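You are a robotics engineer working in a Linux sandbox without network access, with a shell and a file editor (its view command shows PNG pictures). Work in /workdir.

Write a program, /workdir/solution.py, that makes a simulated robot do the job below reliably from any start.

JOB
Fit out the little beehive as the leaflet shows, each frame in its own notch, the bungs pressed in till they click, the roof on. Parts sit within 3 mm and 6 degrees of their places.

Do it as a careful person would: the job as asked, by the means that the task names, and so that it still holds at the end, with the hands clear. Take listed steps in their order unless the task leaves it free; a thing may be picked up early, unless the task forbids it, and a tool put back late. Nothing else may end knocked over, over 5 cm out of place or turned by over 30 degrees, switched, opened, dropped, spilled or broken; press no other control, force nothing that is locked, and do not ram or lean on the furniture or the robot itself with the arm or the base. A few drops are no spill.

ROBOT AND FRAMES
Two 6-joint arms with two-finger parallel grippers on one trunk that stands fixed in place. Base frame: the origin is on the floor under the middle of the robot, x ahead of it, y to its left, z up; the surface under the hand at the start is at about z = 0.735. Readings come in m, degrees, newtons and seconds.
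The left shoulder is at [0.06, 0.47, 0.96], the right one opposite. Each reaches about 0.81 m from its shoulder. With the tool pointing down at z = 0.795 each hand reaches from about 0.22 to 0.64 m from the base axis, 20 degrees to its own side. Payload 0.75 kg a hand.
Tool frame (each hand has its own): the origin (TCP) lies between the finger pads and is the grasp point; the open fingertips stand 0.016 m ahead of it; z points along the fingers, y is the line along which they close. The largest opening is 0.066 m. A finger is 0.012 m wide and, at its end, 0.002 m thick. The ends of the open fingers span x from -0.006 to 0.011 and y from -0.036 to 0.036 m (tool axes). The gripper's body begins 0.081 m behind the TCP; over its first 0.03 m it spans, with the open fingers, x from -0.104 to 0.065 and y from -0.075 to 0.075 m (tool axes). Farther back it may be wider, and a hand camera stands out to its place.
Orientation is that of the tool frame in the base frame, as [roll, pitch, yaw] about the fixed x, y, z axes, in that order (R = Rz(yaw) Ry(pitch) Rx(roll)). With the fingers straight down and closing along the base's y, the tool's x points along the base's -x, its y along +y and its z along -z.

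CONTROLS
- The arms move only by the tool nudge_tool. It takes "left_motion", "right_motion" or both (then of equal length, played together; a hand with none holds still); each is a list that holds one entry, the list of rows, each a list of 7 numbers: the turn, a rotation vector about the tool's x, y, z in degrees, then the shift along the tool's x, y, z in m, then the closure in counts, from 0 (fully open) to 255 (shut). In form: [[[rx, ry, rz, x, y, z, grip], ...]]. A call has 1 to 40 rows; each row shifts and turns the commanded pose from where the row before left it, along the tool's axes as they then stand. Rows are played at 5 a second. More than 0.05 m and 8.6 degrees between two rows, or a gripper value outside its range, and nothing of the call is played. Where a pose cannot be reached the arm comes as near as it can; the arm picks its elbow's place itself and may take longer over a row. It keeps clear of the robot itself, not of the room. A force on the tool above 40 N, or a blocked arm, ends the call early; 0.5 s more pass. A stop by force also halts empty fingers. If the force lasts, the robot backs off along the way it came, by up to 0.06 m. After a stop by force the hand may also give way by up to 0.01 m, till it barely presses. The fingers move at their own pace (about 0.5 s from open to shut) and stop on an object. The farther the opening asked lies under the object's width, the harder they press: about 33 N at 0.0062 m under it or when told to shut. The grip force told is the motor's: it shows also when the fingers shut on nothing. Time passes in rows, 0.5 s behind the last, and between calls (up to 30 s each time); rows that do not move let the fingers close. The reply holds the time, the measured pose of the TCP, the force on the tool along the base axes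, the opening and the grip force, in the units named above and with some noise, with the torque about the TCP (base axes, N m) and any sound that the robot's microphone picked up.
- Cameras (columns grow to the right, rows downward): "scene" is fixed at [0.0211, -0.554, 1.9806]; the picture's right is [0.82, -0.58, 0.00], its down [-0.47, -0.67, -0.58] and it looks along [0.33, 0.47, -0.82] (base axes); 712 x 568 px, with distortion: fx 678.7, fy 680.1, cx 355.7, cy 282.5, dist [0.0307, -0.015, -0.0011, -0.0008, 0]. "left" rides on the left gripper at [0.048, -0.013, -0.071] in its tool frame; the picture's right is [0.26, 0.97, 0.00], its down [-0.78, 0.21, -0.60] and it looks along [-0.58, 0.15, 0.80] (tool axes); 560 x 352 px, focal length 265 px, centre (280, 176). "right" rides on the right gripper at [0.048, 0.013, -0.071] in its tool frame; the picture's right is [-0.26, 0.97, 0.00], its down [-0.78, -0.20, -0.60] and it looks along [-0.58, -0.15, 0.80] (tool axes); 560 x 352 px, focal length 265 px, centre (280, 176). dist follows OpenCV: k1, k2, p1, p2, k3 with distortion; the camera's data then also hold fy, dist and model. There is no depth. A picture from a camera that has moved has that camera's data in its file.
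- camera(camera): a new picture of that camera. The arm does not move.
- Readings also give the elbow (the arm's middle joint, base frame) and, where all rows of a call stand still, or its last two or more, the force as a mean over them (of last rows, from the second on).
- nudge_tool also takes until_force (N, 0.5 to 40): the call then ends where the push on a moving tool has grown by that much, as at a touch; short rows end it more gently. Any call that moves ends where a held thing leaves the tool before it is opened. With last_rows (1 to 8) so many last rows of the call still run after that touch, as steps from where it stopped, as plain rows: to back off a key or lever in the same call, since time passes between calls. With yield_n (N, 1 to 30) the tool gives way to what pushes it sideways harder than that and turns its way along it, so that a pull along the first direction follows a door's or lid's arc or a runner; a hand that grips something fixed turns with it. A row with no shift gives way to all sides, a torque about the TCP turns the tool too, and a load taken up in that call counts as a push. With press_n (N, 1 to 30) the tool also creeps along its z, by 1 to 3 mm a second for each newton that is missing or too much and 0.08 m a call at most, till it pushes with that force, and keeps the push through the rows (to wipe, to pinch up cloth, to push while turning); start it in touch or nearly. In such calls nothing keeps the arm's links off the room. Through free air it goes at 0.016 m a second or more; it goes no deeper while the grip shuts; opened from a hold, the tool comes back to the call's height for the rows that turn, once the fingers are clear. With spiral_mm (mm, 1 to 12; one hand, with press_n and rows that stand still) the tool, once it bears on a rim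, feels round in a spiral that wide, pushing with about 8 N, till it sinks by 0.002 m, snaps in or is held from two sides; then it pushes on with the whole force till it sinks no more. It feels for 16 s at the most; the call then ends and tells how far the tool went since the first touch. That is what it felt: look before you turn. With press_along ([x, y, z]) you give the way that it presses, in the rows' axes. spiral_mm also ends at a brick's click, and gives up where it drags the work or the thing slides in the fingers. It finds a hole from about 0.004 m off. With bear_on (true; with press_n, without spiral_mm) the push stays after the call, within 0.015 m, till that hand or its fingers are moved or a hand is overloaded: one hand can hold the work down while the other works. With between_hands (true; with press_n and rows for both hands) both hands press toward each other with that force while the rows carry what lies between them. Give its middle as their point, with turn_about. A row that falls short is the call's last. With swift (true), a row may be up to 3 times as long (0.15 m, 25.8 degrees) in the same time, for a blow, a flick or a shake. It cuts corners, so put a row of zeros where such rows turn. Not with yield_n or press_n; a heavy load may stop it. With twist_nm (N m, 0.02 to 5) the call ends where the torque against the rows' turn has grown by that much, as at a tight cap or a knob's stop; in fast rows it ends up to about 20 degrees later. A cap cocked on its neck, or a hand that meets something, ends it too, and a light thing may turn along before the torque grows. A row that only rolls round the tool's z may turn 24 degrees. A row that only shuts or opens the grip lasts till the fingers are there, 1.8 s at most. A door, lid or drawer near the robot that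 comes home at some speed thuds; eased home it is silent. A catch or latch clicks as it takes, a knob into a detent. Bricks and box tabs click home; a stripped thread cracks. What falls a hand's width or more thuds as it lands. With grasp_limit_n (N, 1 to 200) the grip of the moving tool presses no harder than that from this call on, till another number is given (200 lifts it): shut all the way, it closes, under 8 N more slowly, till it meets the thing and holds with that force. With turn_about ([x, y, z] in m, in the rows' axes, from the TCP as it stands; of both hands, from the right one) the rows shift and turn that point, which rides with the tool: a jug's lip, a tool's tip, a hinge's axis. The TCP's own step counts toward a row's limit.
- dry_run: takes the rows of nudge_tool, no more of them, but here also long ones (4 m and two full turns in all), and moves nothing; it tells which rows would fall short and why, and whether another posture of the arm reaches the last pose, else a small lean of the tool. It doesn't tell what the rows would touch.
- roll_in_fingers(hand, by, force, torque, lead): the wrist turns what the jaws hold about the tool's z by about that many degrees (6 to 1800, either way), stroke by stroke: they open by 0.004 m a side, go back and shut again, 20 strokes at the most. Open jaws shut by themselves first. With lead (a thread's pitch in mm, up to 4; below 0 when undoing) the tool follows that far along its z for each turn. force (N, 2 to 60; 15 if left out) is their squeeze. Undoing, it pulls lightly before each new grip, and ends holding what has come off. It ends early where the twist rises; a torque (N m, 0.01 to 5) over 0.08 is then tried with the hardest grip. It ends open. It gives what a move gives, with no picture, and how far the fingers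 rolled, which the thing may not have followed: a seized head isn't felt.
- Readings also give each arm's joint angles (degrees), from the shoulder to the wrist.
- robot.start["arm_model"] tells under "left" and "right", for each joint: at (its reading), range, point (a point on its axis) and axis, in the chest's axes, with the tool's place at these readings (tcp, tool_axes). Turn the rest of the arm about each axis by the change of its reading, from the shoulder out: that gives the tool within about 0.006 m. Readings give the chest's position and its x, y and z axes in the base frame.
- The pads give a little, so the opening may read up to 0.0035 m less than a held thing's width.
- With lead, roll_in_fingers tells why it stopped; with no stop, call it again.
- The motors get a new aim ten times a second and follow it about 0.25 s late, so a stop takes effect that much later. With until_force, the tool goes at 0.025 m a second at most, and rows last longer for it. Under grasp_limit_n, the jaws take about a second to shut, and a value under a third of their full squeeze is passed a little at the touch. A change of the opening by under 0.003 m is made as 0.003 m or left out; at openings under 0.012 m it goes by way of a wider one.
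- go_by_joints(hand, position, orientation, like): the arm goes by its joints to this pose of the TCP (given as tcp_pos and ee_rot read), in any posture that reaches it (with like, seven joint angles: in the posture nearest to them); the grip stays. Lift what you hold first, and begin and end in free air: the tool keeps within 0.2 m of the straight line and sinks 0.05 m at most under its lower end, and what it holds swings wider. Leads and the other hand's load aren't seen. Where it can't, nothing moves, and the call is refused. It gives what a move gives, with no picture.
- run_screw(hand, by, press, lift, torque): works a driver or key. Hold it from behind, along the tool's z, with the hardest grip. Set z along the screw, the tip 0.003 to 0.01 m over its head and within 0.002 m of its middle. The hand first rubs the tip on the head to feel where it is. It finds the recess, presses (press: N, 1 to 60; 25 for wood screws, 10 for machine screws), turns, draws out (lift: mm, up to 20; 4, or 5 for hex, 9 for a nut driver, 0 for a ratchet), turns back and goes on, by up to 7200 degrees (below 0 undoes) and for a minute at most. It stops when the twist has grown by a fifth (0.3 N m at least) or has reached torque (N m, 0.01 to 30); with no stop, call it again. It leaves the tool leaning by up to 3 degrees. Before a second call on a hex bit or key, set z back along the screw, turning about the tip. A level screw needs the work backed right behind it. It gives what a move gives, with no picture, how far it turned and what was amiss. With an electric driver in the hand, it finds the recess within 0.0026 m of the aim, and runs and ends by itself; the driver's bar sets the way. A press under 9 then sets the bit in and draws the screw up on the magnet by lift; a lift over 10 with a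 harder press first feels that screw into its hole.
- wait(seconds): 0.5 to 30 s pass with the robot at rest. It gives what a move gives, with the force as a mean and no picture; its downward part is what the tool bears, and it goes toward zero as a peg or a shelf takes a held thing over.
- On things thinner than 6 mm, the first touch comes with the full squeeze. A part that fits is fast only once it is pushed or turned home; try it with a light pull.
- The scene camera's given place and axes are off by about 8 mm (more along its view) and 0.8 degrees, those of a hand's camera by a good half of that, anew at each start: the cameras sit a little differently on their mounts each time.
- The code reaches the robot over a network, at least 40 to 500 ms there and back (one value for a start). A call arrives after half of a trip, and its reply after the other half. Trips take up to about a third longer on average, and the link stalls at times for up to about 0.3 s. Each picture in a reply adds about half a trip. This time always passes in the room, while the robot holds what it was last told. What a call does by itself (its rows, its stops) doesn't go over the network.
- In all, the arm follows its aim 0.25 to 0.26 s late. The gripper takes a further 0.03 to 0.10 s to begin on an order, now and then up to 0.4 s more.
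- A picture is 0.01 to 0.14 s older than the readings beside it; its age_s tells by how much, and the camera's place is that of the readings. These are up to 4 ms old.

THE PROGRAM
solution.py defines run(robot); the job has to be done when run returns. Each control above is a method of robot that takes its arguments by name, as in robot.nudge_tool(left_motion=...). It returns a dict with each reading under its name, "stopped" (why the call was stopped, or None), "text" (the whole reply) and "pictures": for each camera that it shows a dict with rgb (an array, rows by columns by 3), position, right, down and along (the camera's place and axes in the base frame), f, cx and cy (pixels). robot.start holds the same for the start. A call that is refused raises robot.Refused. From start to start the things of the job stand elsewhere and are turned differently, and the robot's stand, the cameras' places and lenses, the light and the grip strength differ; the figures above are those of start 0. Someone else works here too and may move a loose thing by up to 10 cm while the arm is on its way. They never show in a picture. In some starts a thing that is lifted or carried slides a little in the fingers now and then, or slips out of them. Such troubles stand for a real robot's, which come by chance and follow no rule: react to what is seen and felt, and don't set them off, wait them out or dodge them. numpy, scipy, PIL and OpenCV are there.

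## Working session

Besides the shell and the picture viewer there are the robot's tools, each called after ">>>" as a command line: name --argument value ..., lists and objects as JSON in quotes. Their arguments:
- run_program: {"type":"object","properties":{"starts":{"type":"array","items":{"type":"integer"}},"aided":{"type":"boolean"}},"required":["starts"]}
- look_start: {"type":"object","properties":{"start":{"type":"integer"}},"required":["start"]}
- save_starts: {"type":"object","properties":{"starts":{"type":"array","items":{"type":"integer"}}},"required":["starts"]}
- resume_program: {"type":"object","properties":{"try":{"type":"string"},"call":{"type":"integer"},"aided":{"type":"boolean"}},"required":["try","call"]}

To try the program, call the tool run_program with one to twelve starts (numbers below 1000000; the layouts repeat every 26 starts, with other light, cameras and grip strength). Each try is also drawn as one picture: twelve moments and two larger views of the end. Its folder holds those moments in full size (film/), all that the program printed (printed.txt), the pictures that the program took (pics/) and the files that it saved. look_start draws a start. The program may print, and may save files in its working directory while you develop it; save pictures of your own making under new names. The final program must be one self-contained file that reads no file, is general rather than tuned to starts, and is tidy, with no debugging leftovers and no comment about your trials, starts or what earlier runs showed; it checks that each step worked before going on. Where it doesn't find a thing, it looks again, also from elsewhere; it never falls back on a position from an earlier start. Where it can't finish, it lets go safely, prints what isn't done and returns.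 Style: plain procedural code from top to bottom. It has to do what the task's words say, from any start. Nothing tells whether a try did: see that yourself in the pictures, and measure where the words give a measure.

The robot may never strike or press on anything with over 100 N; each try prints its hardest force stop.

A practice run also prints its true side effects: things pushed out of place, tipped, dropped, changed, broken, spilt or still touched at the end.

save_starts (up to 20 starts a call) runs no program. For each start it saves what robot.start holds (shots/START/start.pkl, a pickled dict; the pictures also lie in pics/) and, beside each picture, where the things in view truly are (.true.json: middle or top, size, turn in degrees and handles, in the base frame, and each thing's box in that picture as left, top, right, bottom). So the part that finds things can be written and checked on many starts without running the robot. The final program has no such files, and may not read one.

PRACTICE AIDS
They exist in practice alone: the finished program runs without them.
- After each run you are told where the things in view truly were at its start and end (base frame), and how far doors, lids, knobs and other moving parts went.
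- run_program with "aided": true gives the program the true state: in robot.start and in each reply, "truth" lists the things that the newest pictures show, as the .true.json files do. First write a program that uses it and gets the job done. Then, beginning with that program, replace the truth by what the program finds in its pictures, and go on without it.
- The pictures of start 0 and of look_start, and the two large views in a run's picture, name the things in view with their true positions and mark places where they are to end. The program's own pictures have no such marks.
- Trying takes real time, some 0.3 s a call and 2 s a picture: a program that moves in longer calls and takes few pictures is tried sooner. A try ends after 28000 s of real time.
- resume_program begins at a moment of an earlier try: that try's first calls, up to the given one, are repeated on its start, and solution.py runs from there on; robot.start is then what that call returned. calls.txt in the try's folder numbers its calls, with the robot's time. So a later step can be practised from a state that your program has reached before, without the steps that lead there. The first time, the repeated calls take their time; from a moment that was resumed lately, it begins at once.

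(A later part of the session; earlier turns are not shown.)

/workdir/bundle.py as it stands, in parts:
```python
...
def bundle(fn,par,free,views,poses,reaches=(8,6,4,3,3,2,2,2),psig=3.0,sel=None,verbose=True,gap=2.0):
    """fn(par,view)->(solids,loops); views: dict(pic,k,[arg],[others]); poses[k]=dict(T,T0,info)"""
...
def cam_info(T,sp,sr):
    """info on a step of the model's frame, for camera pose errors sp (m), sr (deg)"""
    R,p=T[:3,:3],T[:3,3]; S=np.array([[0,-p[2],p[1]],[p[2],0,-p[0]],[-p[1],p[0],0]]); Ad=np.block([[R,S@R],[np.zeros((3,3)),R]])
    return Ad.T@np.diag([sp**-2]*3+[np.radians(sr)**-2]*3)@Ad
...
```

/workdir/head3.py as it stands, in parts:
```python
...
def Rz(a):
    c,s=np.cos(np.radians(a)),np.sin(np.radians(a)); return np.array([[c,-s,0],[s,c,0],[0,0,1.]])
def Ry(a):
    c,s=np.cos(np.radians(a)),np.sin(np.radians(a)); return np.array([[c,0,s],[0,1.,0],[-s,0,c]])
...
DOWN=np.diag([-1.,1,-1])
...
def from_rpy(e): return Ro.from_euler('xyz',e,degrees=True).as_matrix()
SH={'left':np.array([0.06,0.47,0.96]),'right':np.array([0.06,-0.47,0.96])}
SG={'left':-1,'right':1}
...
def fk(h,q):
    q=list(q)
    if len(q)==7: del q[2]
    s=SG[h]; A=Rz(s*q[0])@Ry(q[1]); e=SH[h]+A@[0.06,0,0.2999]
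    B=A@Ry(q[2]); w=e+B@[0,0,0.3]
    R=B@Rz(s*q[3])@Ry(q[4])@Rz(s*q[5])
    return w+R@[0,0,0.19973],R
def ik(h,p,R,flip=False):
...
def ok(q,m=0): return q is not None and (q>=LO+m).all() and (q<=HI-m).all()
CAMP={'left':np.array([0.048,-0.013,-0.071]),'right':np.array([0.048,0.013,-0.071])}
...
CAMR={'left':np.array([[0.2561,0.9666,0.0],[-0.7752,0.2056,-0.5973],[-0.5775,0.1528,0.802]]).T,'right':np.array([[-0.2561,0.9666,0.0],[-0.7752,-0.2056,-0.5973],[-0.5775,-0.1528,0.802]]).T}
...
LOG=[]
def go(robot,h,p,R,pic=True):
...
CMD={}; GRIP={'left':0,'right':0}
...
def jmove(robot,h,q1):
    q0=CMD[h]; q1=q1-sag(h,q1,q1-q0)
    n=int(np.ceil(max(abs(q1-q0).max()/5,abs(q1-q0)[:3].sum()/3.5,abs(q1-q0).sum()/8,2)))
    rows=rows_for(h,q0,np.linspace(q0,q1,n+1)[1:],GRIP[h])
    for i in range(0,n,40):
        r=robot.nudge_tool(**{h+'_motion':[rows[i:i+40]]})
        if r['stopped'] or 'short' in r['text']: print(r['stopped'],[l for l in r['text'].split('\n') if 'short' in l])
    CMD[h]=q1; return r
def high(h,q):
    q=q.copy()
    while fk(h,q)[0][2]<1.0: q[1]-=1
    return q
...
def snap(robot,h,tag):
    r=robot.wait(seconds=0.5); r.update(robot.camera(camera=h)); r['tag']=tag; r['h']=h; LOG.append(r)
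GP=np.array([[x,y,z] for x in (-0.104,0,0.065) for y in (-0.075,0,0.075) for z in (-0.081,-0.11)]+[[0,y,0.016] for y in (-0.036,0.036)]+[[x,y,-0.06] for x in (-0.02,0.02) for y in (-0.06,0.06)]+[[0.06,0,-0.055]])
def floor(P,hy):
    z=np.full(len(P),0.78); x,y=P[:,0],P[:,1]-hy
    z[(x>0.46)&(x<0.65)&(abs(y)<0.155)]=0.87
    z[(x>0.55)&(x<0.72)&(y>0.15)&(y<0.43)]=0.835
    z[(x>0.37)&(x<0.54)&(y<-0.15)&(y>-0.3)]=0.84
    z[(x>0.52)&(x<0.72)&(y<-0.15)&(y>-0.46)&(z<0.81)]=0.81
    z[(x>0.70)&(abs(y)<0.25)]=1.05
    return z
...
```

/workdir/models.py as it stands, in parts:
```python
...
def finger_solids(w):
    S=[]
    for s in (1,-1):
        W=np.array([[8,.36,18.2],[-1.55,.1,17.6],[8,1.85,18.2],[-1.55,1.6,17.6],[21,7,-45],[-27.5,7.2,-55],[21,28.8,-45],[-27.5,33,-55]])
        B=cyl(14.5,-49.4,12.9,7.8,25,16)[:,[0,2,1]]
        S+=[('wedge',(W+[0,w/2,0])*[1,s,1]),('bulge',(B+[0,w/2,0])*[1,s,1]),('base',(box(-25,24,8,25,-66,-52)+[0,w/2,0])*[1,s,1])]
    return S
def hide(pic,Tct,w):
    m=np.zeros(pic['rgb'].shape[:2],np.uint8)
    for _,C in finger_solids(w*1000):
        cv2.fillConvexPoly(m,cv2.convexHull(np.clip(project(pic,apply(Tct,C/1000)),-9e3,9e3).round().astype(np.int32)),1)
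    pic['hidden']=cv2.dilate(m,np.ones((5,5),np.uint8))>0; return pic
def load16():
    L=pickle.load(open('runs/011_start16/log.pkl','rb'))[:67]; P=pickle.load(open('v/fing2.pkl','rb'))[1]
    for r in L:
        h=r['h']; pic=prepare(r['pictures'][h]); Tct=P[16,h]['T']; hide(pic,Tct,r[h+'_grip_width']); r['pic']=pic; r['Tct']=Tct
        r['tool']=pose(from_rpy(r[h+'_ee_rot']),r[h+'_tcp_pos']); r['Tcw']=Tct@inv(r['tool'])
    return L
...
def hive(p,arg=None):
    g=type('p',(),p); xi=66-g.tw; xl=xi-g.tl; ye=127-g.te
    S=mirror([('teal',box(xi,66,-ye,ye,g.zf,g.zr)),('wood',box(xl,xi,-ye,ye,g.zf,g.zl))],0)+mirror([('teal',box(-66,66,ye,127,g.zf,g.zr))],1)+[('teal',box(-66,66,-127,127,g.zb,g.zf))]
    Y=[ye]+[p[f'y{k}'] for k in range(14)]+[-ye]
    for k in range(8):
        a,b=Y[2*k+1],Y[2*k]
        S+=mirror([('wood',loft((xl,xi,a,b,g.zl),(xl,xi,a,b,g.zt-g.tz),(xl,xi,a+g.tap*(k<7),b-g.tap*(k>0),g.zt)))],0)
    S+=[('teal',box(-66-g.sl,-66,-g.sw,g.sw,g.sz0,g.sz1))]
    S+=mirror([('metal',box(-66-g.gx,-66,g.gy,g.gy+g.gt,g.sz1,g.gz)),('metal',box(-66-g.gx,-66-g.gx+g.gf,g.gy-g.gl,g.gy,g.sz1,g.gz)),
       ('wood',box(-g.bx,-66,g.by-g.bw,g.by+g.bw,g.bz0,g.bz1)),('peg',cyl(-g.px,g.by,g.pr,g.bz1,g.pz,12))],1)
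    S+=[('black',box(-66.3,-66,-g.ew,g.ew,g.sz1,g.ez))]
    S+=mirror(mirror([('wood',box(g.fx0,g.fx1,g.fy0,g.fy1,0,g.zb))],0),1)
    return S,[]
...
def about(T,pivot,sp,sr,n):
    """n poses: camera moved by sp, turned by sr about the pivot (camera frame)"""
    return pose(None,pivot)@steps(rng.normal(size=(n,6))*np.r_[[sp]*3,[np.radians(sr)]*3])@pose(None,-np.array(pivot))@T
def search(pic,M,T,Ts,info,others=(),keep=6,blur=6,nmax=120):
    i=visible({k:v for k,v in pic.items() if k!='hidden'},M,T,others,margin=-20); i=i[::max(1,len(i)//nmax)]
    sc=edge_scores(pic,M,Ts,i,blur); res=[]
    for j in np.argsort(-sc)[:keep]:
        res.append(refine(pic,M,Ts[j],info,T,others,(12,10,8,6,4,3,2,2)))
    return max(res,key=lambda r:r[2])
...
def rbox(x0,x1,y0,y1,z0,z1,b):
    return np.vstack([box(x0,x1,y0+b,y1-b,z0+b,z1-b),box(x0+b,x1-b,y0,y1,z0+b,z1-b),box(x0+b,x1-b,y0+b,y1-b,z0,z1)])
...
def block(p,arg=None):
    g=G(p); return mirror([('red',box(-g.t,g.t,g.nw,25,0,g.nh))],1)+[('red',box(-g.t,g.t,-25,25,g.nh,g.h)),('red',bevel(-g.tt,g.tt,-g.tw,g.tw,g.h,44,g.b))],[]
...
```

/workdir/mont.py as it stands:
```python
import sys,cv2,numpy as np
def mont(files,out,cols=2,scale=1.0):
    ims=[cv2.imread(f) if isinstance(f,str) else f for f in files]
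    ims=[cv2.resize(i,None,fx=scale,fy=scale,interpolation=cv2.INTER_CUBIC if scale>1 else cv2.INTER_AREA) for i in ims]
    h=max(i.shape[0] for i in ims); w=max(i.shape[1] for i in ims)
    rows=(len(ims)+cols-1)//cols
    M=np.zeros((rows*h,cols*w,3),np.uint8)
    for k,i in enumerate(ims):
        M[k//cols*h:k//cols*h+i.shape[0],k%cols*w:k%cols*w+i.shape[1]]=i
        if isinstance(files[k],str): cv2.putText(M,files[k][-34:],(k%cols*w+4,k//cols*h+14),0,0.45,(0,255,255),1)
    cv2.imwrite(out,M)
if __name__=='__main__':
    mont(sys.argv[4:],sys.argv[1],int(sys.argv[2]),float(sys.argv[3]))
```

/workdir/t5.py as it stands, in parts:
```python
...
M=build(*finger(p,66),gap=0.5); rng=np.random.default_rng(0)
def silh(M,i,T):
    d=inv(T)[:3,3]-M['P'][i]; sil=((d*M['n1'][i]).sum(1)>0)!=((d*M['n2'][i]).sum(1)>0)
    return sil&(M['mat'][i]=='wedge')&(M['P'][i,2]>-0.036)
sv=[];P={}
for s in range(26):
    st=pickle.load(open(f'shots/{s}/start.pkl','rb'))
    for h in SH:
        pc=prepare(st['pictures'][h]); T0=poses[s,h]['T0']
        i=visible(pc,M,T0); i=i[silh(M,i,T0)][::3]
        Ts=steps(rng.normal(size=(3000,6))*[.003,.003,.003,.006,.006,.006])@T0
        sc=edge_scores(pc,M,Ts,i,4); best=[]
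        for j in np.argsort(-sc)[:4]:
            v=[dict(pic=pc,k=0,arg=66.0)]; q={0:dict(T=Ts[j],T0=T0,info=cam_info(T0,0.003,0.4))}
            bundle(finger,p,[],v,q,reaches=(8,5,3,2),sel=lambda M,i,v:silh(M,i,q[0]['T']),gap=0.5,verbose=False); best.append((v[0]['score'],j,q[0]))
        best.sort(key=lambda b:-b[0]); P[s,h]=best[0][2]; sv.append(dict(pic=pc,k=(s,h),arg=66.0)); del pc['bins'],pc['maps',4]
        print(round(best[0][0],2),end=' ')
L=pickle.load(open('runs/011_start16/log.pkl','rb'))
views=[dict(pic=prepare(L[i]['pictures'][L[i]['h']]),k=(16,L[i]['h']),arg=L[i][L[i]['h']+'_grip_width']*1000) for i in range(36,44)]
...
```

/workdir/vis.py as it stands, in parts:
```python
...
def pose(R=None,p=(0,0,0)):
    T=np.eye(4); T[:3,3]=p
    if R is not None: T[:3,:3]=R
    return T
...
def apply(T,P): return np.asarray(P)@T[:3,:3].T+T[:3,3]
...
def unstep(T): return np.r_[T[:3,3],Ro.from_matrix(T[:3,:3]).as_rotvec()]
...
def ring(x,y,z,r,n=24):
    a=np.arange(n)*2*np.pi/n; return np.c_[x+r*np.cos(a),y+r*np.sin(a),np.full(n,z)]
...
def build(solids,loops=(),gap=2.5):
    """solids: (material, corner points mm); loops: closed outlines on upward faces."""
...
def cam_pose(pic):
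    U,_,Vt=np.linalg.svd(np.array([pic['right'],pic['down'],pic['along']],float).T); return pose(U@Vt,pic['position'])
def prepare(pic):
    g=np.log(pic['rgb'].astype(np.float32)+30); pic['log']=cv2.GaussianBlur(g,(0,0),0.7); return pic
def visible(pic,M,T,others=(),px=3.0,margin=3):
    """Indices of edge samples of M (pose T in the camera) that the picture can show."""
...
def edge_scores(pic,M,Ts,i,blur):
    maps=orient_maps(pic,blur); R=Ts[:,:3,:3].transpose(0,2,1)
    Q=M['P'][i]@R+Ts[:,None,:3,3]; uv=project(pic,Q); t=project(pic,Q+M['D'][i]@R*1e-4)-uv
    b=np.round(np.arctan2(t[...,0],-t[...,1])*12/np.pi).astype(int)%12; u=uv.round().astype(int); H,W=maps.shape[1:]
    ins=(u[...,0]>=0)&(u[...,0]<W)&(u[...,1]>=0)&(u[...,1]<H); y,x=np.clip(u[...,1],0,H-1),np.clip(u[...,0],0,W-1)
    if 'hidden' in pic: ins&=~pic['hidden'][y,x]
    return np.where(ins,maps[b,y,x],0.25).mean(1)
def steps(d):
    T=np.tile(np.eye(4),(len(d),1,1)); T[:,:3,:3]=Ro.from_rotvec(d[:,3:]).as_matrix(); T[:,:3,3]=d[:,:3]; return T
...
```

View /workdir/v/a.png

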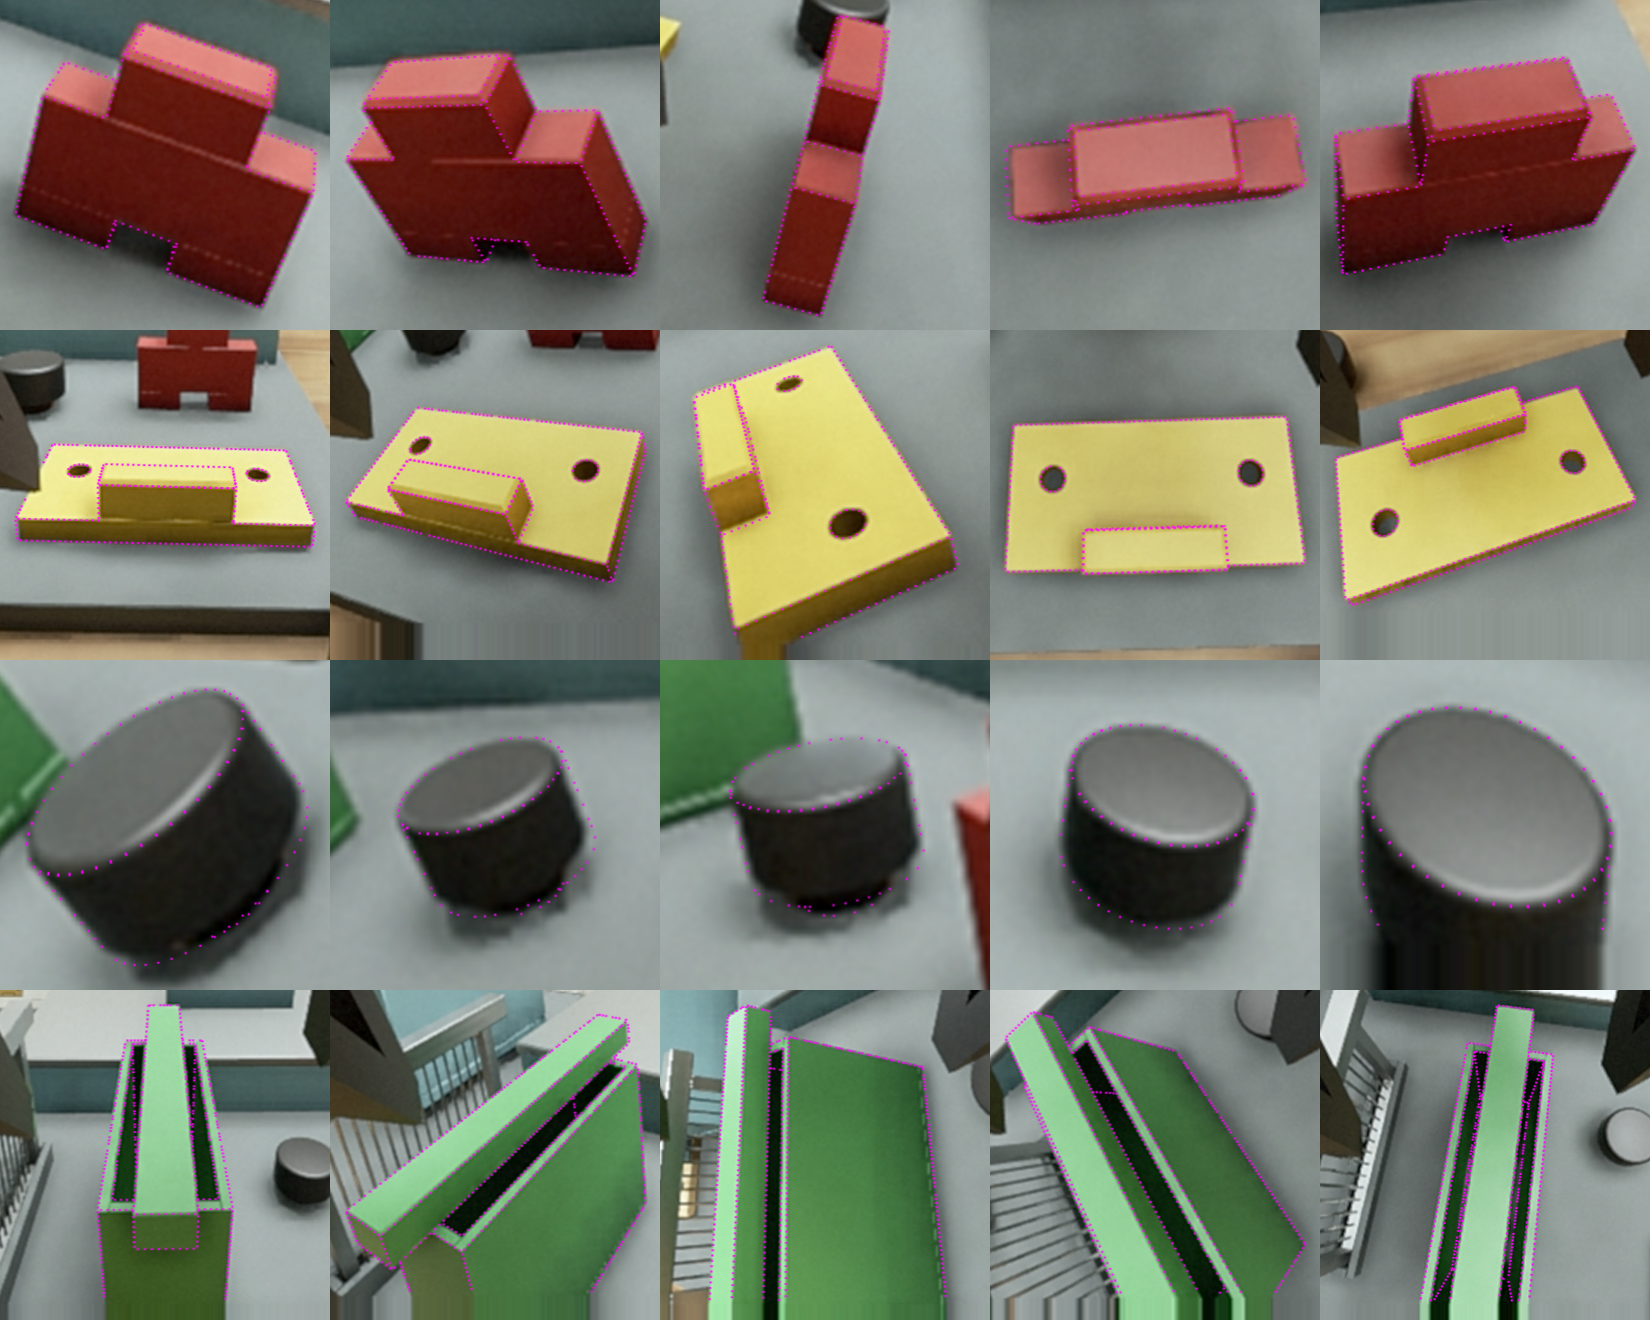

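```bash
cd /workdir && time python3 t9.py excl roof brood found crown
```

```text
excl
zb=76.68(0.14) xo=48.18(0.12) xi=42.35(0.12) sw=2.93(0.07) hx=51.64(0.28) hy=6.56(0.08) hh=9.91(0.25) ht=3.82(0.11) bh=9.10(0.39)
scores 0.74 0.76 0.84 0.65 0.79 0.81 0.98
roof
h=41.64(0.18) m=0.12(0.16) sx=68.07(0.26) sy=131.62(0.44) hw=8.12(0.05) hl=44.82(0.14) b=-0.04(0.06)
scores 0.50 0.48 0.48 0.66 0.64 0.68 0.48 0.61 0.56
brood
zb=70.86(0.12) xo=45.73(0.20) xi=39.32(0.17) sw=8.01(0.10) cw=7.97(0.17) hx=50.07(0.20) hy=12.85(0.10) hh=12.13(0.19) ht=2.94(0.11) bh=6.00(4.00)
scores 0.73 0.87 0.86 0.83 0.87
found
zb=71.70(0.20) xo=44.99(0.20) xi=38.65(0.22) sw=7.78(0.15) cw=1.52(0.24) hx=49.47(0.29) hy=12.74(0.14) hh=11.40(0.42) ht=4.22(0.15) bh=8.66(0.80)
scores 0.82 0.88 0.99 0.57 0.87 0.82
crown
f=5.55(0.33) rx=8.39(0.06) ry=8.70(0.11) rw=7.03(0.06) rh=22.72(0.38) hy=69.62(0.18) hr=8.98(0.12) h=24.90(0.33) hx=-0.18(0.16)
scores 0.92 0.84 0.80 0.83 0.83 0.91
real	0m11.520s
user	0m10.908s
sys	0m0.809s
```

View /workdir/v/a.png

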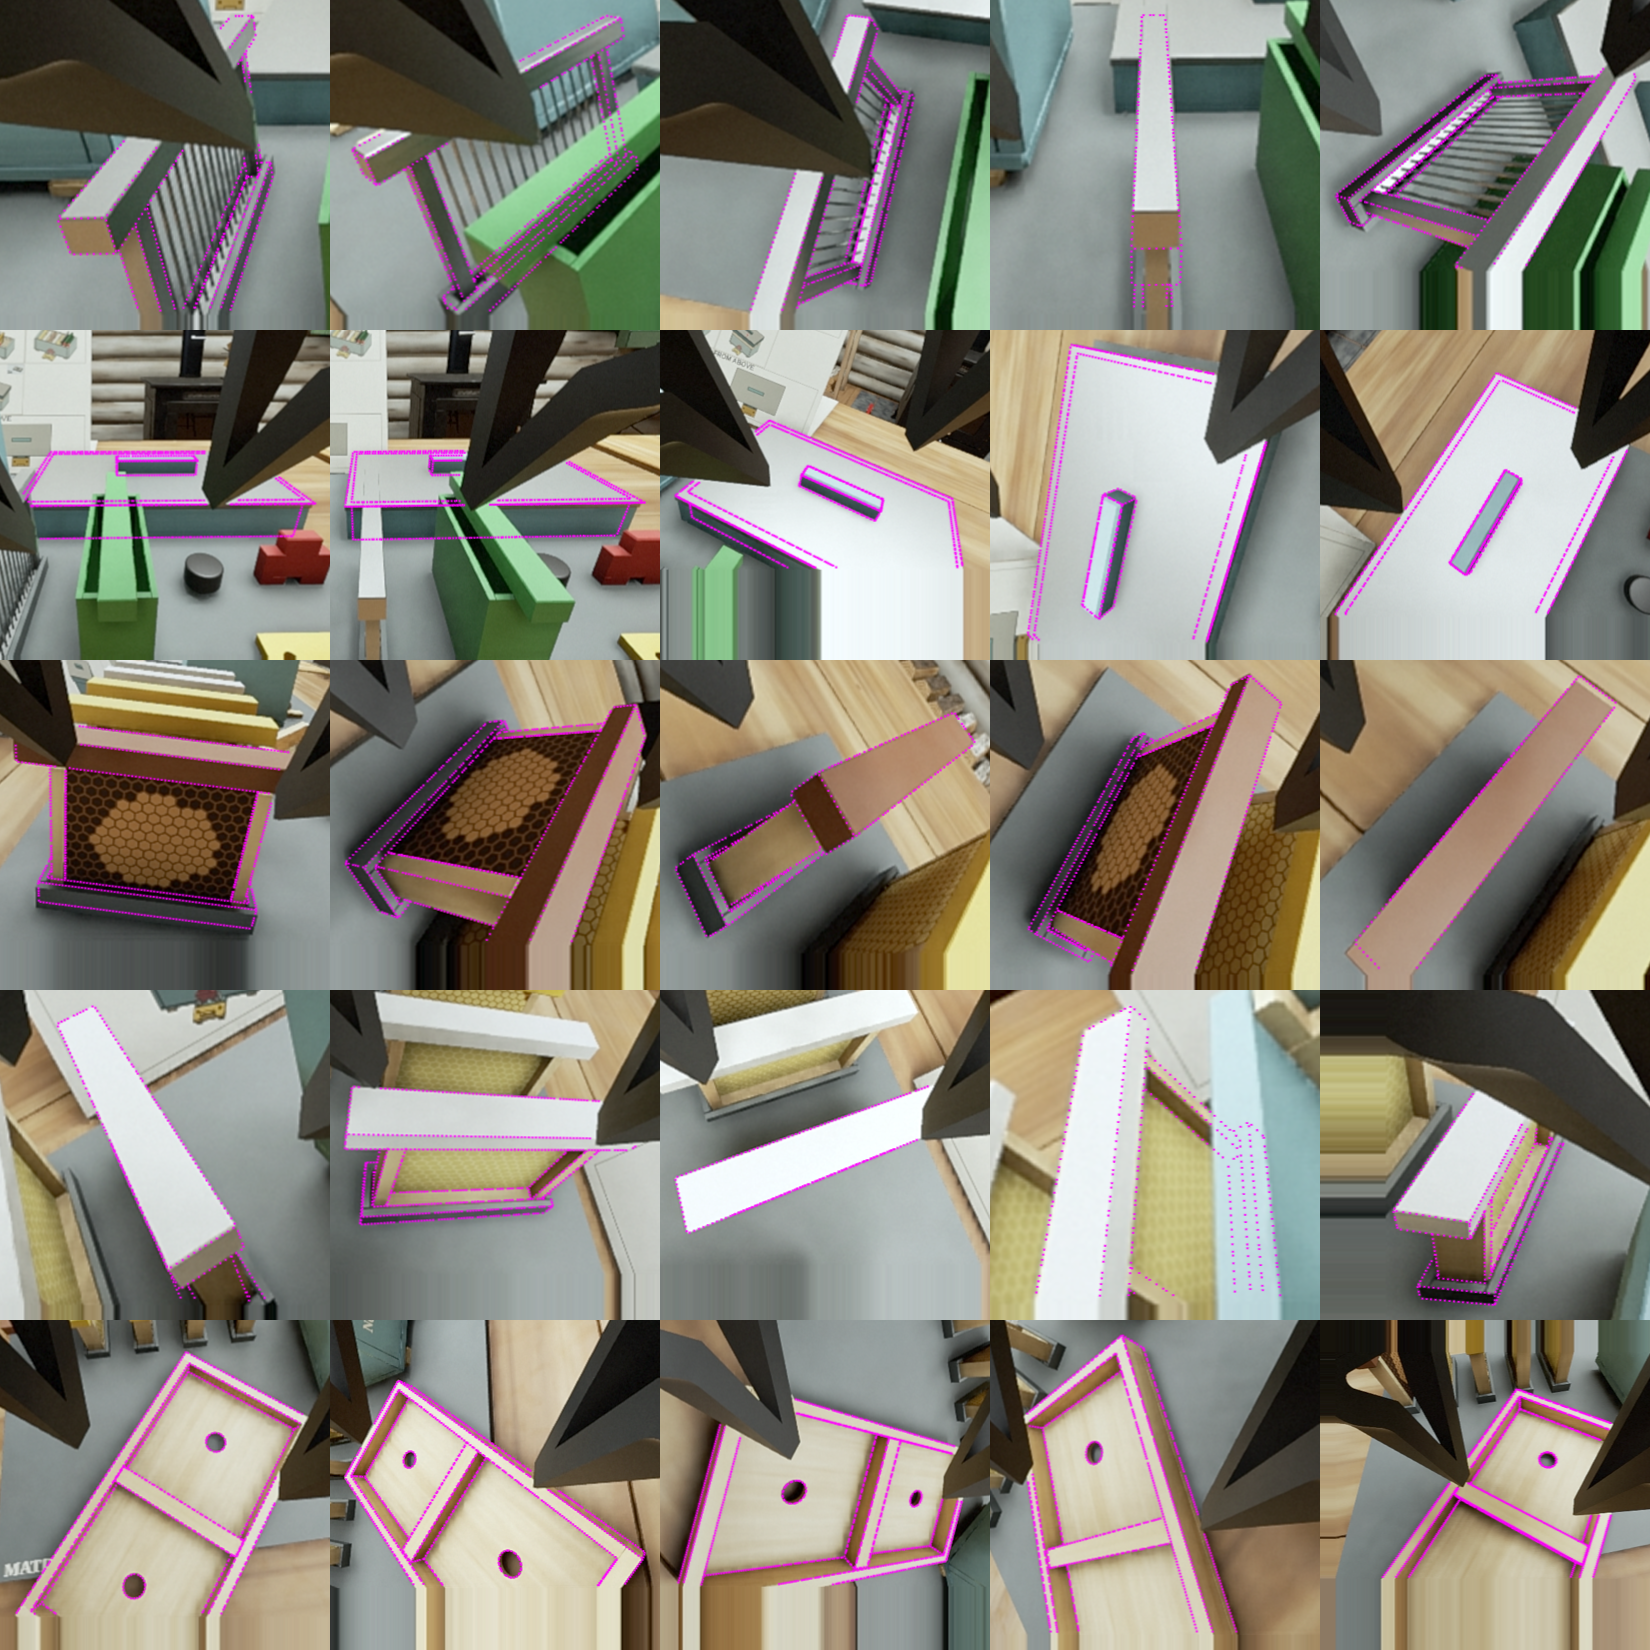

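```bash
cd /workdir
python3 - <<'E'
s=open('/workdir/head3.py').read()
s+='''
def clear(h,q):
    p,R=fk(h,q); P=p+GP@R.T
    return (P[:,2]>floor(P,0.015)+0.035).all() and p[2]>0.9
def run(robot):
    rng=np.random.default_rng(5)
    hv=[t for t in robot.start['truth'] if t['name']=='mating hive box'][0]; T=np.array(hv['centre'])+[0.02,0,0.02]
    for h in SH:
        p=np.array([0.3,-SG[h]*0.5,1.05]); go(robot,h,p,DOWN,False); CMD[h]=ik(h,p,DOWN)
    for g in (170,90,0):
        robot.nudge_tool(right_motion=[[[0,0,0,0,0,0,g]]],left_motion=[[[0,0,0,0,0,0,g]]]); snap(robot,'right',f'grip {g}'); snap(robot,'left',f'grip {g}')
    for h in SH:
        q00=CMD[h].copy(); n=0; first=None
        while n<40:
            az=180-SG[h]*-rng.uniform(-10,90); el=rng.uniform(15,85); d=rng.uniform(0.22,0.4)
            u0=np.array([np.cos(np.radians(az))*np.cos(np.radians(el)),np.sin(np.radians(az))*np.cos(np.radians(el)),np.sin(np.radians(el))])
            u=CAMR[h]@np.array([rng.uniform(-.1,.1),rng.uniform(-.45,-.3),1]); u/=np.linalg.norm(u)
            R=Ro.from_rotvec(u0*rng.uniform(-3.14,3.14)).as_matrix()@Ro.align_vectors([-u0],[u])[0].as_matrix(); q=ik(h,T+d*u0-R@CAMP[h],R)
            if not(ok(q,8) and q[2]>22 and q[4]>18 and abs(q[3])<110): continue
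            if not all(clear(h,x) for x in np.linspace(CMD[h],q,15)): continue
            jmove(robot,h,q); snap(robot,h,'rand'); n+=1
            if n>=25 and first is None and d<0.3 and el>45:
                first=q
                for j in range(6):
                    for s in (1,-1):
                        e=np.zeros(6); e[j]=s*(2 if j<3 else 5); jmove(robot,h,q+e); jmove(robot,h,q); snap(robot,h,f'back {j} {s}')
        jmove(robot,h,high(h,CMD[h])); jmove(robot,h,q00)
    pickle.dump((LOG,robot.start),open('log.pkl','wb'))
'''
open('/workdir/solution.py','w').write(s)
E
```

```text
(no output)
```

>>> run_program --starts '[16,4]' --aided true

```text
start 16: the program ran to its end; ended at 745 s after 370 calls; force stops 0; side effects: none; picture: runs/012_start16/film.png
truly, at the start (base frame, m): mating hive box middle [0.526, 0.015, 0.802], turned -90.0 degrees; honey frame middle [0.633, 0.358, 0.785], turned -90.0 degrees; foundation frame middle [0.633, 0.202, 0.785], turned -90.0 degrees; brood frame middle [0.633, 0.41, 0.785], turned -90.0 degrees; foundation frame middle [0.633, 0.254, 0.785], turned -90.0 degrees; honey frame middle [0.633, 0.306, 0.785], turned -90.0 degrees; queen excluder middle [0.455, -0.17, 0.787], turned -90.0 degrees; frame feeder middle [0.455, -0.235, 0.786], turned -90.0 degrees; landing board middle [0.42, -0.36, 0.754], turned -90.0 degrees; entrance block middle [0.49, -0.37, 0.766], turned -90.0 degrees; crown board middle [0.419, 0.294, 0.757], turned -38.0 degrees; hive roof middle [0.623, -0.282, 0.773], turned -90.0 degrees; feed hole bung middle [0.485, -0.3, 0.755], turned -90.0 degrees; feed hole bung middle [0.36, -0.407, 0.746], turned 166.0 degrees; hive parts board middle [0.545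, 0.015, 0.745], turned -90.0 degrees
truly, at the end (base frame, m): mating hive box middle [0.526, 0.015, 0.802], turned -90.0 degrees; honey frame middle [0.633, 0.358, 0.785], turned -90.0 degrees; foundation frame middle [0.633, 0.202, 0.785], turned -90.0 degrees; brood frame middle [0.633, 0.41, 0.785], turned -90.0 degrees; foundation frame middle [0.633, 0.254, 0.785], turned -90.0 degrees; honey frame middle [0.633, 0.306, 0.785], turned -90.0 degrees; queen excluder middle [0.455, -0.17, 0.787], turned -90.0 degrees; frame feeder middle [0.455, -0.235, 0.786], turned -90.0 degrees; landing board middle [0.42, -0.36, 0.754], turned -90.0 degrees; entrance block middle [0.49, -0.37, 0.766], turned -90.0 degrees; crown board middle [0.419, 0.294, 0.757], turned -38.0 degrees; hive roof middle [0.623, -0.282, 0.773], turned -90.0 degrees; feed hole bung middle [0.485, -0.3, 0.755], turned -90.0 degrees; feed hole bung middle [0.36, -0.407, 0.746], turned 166.0 degrees

start 4: the program ran to its end; ended at 839 s after 370 calls; force stops 0; side effects: none; picture: runs/012_start4/film.png
truly, at the start (base frame, m): mating hive box middle [0.526, 0.015, 0.802], turned -90.0 degrees; honey frame middle [0.633, 0.358, 0.785], turned -90.0 degrees; foundation frame middle [0.633, 0.202, 0.785], turned -90.0 degrees; brood frame middle [0.633, 0.41, 0.785], turned -90.0 degrees; foundation frame middle [0.633, 0.254, 0.785], turned -90.0 degrees; honey frame middle [0.633, 0.306, 0.785], turned -90.0 degrees; queen excluder middle [0.455, -0.17, 0.787], turned -90.0 degrees; frame feeder middle [0.455, -0.235, 0.786], turned -90.0 degrees; landing board middle [0.254, -0.394, 0.745], turned 72.0 degrees; entrance block middle [0.493, -0.389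, 0.766], turned 33.0 degrees; crown board middle [0.459, 0.414, 0.756], turned -101.0 degrees; hive roof middle [0.623, -0.282, 0.773], turned -90.0 degrees; feed hole bung middle [0.483, -0.335, 0.755], turned -135.0 degrees; feed hole bung middle [0.425, -0.3, 0.755], turned -90.0 degrees; hive parts board middle [0.545, 0.015, 0.745], turned -90.0 degrees
truly, at the end (base frame, m): mating hive box middle [0.526, 0.015, 0.802], turned -90.0 degrees; honey frame middle [0.633, 0.358, 0.785], turned -90.0 degrees; foundation frame middle [0.633, 0.202, 0.785], turned -90.0 degrees; brood frame middle [0.633, 0.41, 0.785], turned -90.0 degrees; foundation frame middle [0.633, 0.254, 0.785], turned -90.0 degrees; honey frame middle [0.633, 0.306, 0.785], turned -90.0 degrees; queen excluder middle [0.455, -0.17, 0.787], turned -90.0 degrees; frame feeder middle [0.455, -0.235, 0.786], turned -90.0 degrees; landing board middle [0.254, -0.394, 0.745], turned 72.0 degrees; entrance block middle [0.493, -0.389, 0.766], turned 33.0 degrees; crown board middle [0.459, 0.414, 0.756], turned -101.0 degrees; hive roof middle [0.623, -0.282, 0.773], turned -90.0 degrees; feed hole bung middle [0.483, -0.335, 0.755], turned -135.0 degrees; feed hole bung middle [0.425, -0.3, 0.755], turned -90.0 degrees
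```

```bash
cd /workdir && python3 - <<'E'
s=open('models.py').read()
s=s.replace("S+=[('teal',box(-66-g.sl,-66,-g.sw,g.sw,g.sz0,g.sz1))]","S+=[('teal',rbox(-66-g.sl,-60,-g.sw,g.sw,g.sz0,g.sz1,g.b))]")
s=s.replace("('wood',box(-g.bx,-66,g.by-g.bw,g.by+g.bw,g.bz0,g.bz1)),('peg',cyl(-g.px,g.by,g.pr,g.bz1,g.pz,12))","('wood',rbox(-g.bx,-60,g.by-g.bw,g.by+g.bw,g.bz0,g.bz1,g.b)),('peg',np.vstack([cyl(-g.px,g.by,g.pr,g.bz1,g.pz-g.pt,12),ring(-g.px,g.by,g.pz,g.pr-g.pi,12)]))")
s+='''
def silh(M,i,T):
    d=inv(T)[:3,3]-M['P'][i]; sil=((d*M['n1'][i]).sum(1)>0)!=((d*M['n2'][i]).sum(1)>0)
    return sil&(M['mat'][i]=='wedge')&(M['P'][i,2]>-0.036)
def calib(rs,h):
    fn=lambda p,w:(finger_solids(w),[])
    views=[dict(pic=prepare(dict(r['pictures'][h])),k=0,arg=r[h+'_grip_width']*1000) for r in rs]; r=rs[0]
    T0=inv(cam_pose(r['pictures'][h]))@pose(from_rpy(r[h+'_ee_rot']),r[h+'_tcp_pos'])
    Ts=steps(rng.normal(size=(5000,6))*[.0035,.0035,.004,.005,.005,.005])@T0; sc=0
    for v in views:
        M=build(*fn(0,v['arg']),gap=0.5); i=visible(v['pic'],M,T0); i=i[silh(M,i,T0)][::3]; sc=sc+edge_scores(v['pic'],M,Ts,i,4)
    best=[]
    for j in np.argsort(-sc)[:4]:
        q={0:dict(T=Ts[j],T0=T0,info=cam_info(T0,0.0035,0.3))}
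        bundle(fn,{},[],views,q,reaches=(8,5,3,2,2),sel=lambda M,i,v:silh(M,i,q[0]['T']),gap=0.5,verbose=False); best.append((np.mean([v['score'] for v in views]),j,q[0]['T']))
    b=max(best); print('calib',h,round(b[0],2),unstep(b[2]@inv(T0))*1000); return b[2]
'''
open('models.py','w').write(s)
E
cat > t10.py <<'E'
from models import *
L=load16(); p,poses=pickle.load(open('v/hivefit2.pkl','rb'))
p.update(b=1.5,bz1=11.2,bz0=3,sz1=21,sz0=13,pt=2,pi=1.2,pz=25.5)
views=[dict(pic=L[k]['pic'],k=k) for k in poses]
p=bundle(hive,p,[k for k in p if k not in('zt','fx0') and k[0]!='y'],views,poses,reaches=(3,3,2,2,2,2,2,2),psig=2)
pickle.dump((p,poses),open('v/hivefit3.pkl','wb'))
M=build(*hive(p)); H=pose(None,[0.555,0.015,0.744]); D=[]
for s in (16,4):
    LOG,st=pickle.load(open(f'runs/012_start{s}/log.pkl','rb'))
    for h in SH:
        Tct=calib([r for r in LOG if r['h']==h and r['tag'].startswith('grip')],h); last=np.eye(4)
        for r in LOG:
            if r['h']!=h or r['tag'].startswith('grip'): continue
            pic=hide(prepare(dict(r['pictures'][h])),Tct,r[h+'_grip_width']); tool=pose(from_rpy(r[h+'_ee_rot']),r[h+'_tcp_pos']); T0=Tct@inv(tool)@H
            T,A,sc,n=search(pic,M,T0,about(T0,apply(Tct,[0,0,-0.05]),0.004,2.2,5000),cam_info(T0,0.015,4))
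            D.append(dict(s=s,h=h,tag=r['tag'],q=np.delete(r[h+'_joint angles'],2),tool=tool,Tct=Tct,T=T,A=A,sc=sc,n=n))
        print(s,h,' '.join(f"{d['sc']:.2f}" for d in D if d['s']==s and d['h']==h))
pickle.dump(D,open('v/kin.pkl','wb'))
E
time python3 t10.py
```

```text
zb=13.57(0.19) tw=6.15(0.04) te=12.11(0.06) tl=10.05(0.04) zl=98.87(0.10) zf=23.40(0.15) tap=1.07(0.05) tz=1.96(0.28) sl=19.05(0.10) sw=40.26(0.10) sz0=11.90(0.20) sz1=21.80(0.17) gy=25.80(0.10) gt=5.24(0.12) gx=15.61(0.11) gf=2.53(0.19) gl=7.82(0.14) gz=39.78(0.17) by=28.08(0.05) bw=8.16(0.04) bx=124.24(0.13) bz0=2.06(0.23) bz1=11.75(0.20) px=100.95(0.14) pr=2.89(0.07) pz=24.89(0.23) ew=20.09(0.17) ez=33.81(0.15) fx1=62.48(0.37) fy0=100.50(0.57) fy1=116.75(0.49) zr=116.16(0.06) b=1.94(0.05) pt=1.06(0.32) pi=0.84(0.14)
scores 0.72 0.66 0.72 0.69 0.64 0.75 0.78 0.79 0.79 0.79 0.76 0.72 0.76 0.80 0.83 0.81 0.78
calib left 0.96 [ -0.794  -1.84    4.543  -2.812 -10.526   2.812]
16 left 0.77 0.80 0.80 0.79 0.76 0.73 0.77 0.76 0.74 0.73 0.75 0.71 0.72 0.71 0.69 0.73 0.75 0.80 0.75 0.73 0.72 0.72 0.75 0.74 0.75 0.75 0.75 0.74 0.75 0.75 0.75 0.75 0.76 0.75 0.75 0.74 0.74 0.71 0.80 0.74 0.69 0.77 0.70 0.72 0.71 0.71 0.73 0.69 0.74 0.79 0.76 0.76
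calib right 0.94 [-2.219 -0.87   3.62   5.34  -1.431  2.637]
16 right 0.65 0.75 0.68 0.76 0.65 0.68 0.76 0.72 0.74 0.77 0.67 0.77 0.72 0.74 0.75 0.76 0.82 0.72 0.68 0.75 0.68 0.74 0.76 0.70 0.76 0.77 0.75 0.77 0.75 0.75 0.75 0.76 0.75 0.75 0.75 0.75 0.75 0.69 0.68 0.55 0.76 0.75 0.66 0.69 0.65 0.70 0.75 0.64 0.78 0.75 0.81 0.80
calib left 0.95 [ 1.891  5.945 -9.079 -0.976  1.03   7.443]
4 left 0.80 0.81 0.81 0.82 0.81 0.78 0.76 0.81 0.78 0.75 0.78 0.76 0.77 0.72 0.73 0.77 0.79 0.83 0.81 0.78 0.79 0.76 0.77 0.75 0.81 0.80 0.81 0.80 0.80 0.80 0.80 0.80 0.80 0.81 0.78 0.80 0.79 0.76 0.82 0.80 0.73 0.78 0.75 0.75 0.76 0.76 0.77 0.75 0.79 0.81 0.80 0.79
calib right 0.97 [-5.123 -2.543 -4.55  12.832 -2.791  3.664]
4 right 0.73 0.81 0.76 0.79 0.72 0.75 0.82 0.78 0.81 0.81 0.75 0.83 0.76 0.81 0.77 0.82 0.84 0.78 0.75 0.81 0.75 0.79 0.82 0.78 0.82 0.81 0.79 0.80 0.80 0.80 0.79 0.79 0.79 0.80 0.79 0.79 0.80 0.74 0.75 0.64 0.81 0.83 0.71 0.76 0.71 0.78 0.78 0.71 0.81 0.82 0.86 0.83
real	1m42.470s
user	1m42.290s
sys	0m1.837s
```

```bash
cd /workdir && cat > t11.py <<'E'
from models import *
from plot import *
import inspect
D=pickle.load(open('v/kin.pkl','rb')); H=pose(None,[0.555,0.015,0.744])
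def chain(h,q):
    s=SG[h]; A0=Rz(s*q[0]); A=A0@Ry(q[1]); e=SH[h]+A@[0.06,0,0.2999]; B=A@Ry(q[2]); w=e+B@[0,0,0.3]; C=B@Rz(s*q[3]); E=C@Ry(q[4]); R=E@Rz(s*q[5])
    ax=np.array([s*A0[:,2],A[:,1],B[:,1],s*C[:,2],E[:,1],s*R[:,2]]); pt=np.array([SH[h],SH[h],e,w,w,w]); p=w+R@[0,0,0.19973]
    return p,R,ax,pt
def torques(h,q):
    p,R,ax,pt=chain(h,q); m=[(0.8,pt[1]*0.35+pt[2]*0.65,1),(0.75,pt[2]*0.35+pt[3]*0.65,2),(0.12,pt[3]+0.04*R[:,2],4),(0.65,p+R@[-0.025,0,-0.115],5)]
    return np.array([sum(mm*9.81*np.cross(c-pt[j],[0,0,-1])@ax[j] for mm,c,l in m if l>=j) for j in range(6)])
if __name__=='__main__':
  rows=[]
  for d in D:
    X=H@inv(d['T'])@d['Tct']; q=ik(d['h'],X[:3,3],X[:3,:3]); q0=ik(d['h'],d['tool'][:3,3],d['tool'][:3,:3])
    d['dq']=(q-q0+180)%360-180 if q is not None else np.full(6,np.nan); d['tq']=torques(d['h'],d['q'])
  for s in (16,4):
    for h in SH:
        B=[d for d in D if d['s']==s and d['h']==h and d['tag'].startswith('back')]
        print(s,h,B[0]['q'],B[0]['tq'])
        for d in B[::1] if s==16 else []: print('  ',d['tag'],d['dq'].round(2))
  print(inspect.signature(scatter))
  pickle.dump(D,open('v/kin2.pkl','wb'))
E
python3 t11.py; cat plot.py
```

```text
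16 left [ 56.2  54.3  22.2 -20.8  95.7  22.8] [ 0.     9.384  3.81   0.263  0.22  -0.042]
   back 0 1 [ 0.36  0.68 -1.7  -0.98  1.23 -2.29]
   back 0 -1 [ 0.38  0.74 -1.85 -1.05  1.34 -2.29]
   back 1 1 [ 0.35  0.63 -1.67 -0.95  1.23 -2.35]
   back 1 -1 [ 0.37  0.77 -1.95 -0.99  1.37 -2.33]
   back 2 1 [ 0.36  0.81 -1.94 -1.01  1.36 -2.32]
   back 2 -1 [ 0.4   0.81 -2.01 -1.06  1.45 -2.34]
   back 3 1 [ 0.37  0.16 -0.68 -1.01  0.67 -2.16]
   back 3 -1 [ 0.35  0.5  -1.43 -0.93  1.07 -2.33]
   back 4 1 [ 0.38  0.46 -1.28 -1.    0.98 -2.27]
   back 4 -1 [ 0.38  0.69 -1.8  -1.05  1.32 -2.28]
   back 5 1 [ 0.38  0.85 -2.07 -1.03  1.48 -2.35]
   back 5 -1 [ 0.35  0.6  -1.6  -0.97  1.23 -2.31]
16 right [  47.2   39.3   52.9   -6.1   61.3 -129.4] [ 0.     8.6    3.869 -0.063  0.17  -0.044]
   back 0 1 [-0.64 -1.74  2.49  2.42 -2.22  0.89]
   back 0 -1 [-0.67 -1.69  2.39  2.5  -2.15  0.77]
   back 1 1 [-0.67 -1.58  2.17  2.46 -2.01  0.79]
   back 1 -1 [-0.68 -1.72  2.47  2.45 -2.17  0.8 ]
   back 2 1 [-0.65 -1.61  2.27  2.41 -2.09  0.88]
   back 2 -1 [-0.66 -1.61  2.23  2.48 -2.    0.84]
   back 3 1 [-0.65 -1.68  2.35  2.4  -2.09  0.91]
   back 3 -1 [-0.69 -1.71  2.51  2.51 -2.25  0.84]
   back 4 1 [-0.67 -1.65  2.35  2.46 -2.11  0.85]
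   back 4 -1 [-0.67 -1.58  2.17  2.48 -1.93  0.86]
   back 5 1 [-0.69 -1.66  2.34  2.54 -2.11  0.75]
   back 5 -1 [-0.67 -1.63  2.29  2.42 -2.06  0.86]
4 left [ 56.1  53.6  22.7 -20.7  95.3  22.7] [ 0.     9.356  3.813  0.261  0.226 -0.041]
4 right [  47.1   39.1   53.1   -5.8   61.  -129.5] [ 0.     8.589  3.872 -0.065  0.173 -0.045]
(x, y, c=None, title='', size=(330, 260), line=False)
import cv2,numpy as np
def scatter(x,y,c=None,title='',size=(330,260),line=False):
    W,H=size; im=np.full((H,W,3),255,np.uint8); x=np.asarray(x,float); y=np.asarray(y,float)
    x0,x1,y0,y1=x.min(),x.max()+1e-9,y.min(),y.max()+1e-9
    X=lambda v:int(35+(v-x0)/(x1-x0)*(W-45)); Y=lambda v:int(H-20-(v-y0)/(y1-y0)*(H-40))
    if x0<0<x1: cv2.line(im,(X(0),0),(X(0),H),(200,200,200))
    if y0<0<y1: cv2.line(im,(0,Y(0)),(W,Y(0)),(200,200,200))
    cols=[(255,0,0),(0,0,255),(0,160,0),(0,160,255),(160,0,160),(100,100,100)]
    for i in range(len(x)):
        cv2.circle(im,(X(x[i]),Y(y[i])),2,cols[int(c[i])%6] if c is not None else cols[0],-1)
        if line and i: cv2.line(im,(X(x[i-1]),Y(y[i-1])),(X(x[i]),Y(y[i])),(150,150,150))
    for t,p in ((title,(60,12)),(f'{y1:.2f}',(0,24)),(f'{y0:.2f}',(0,H-22)),(f'{x0:.2f}',(30,H-4)),(f'{x1:.2f}',(W-45,H-4))): cv2.putText(im,t,p,0,0.4,(0,0,0))
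    return im
```

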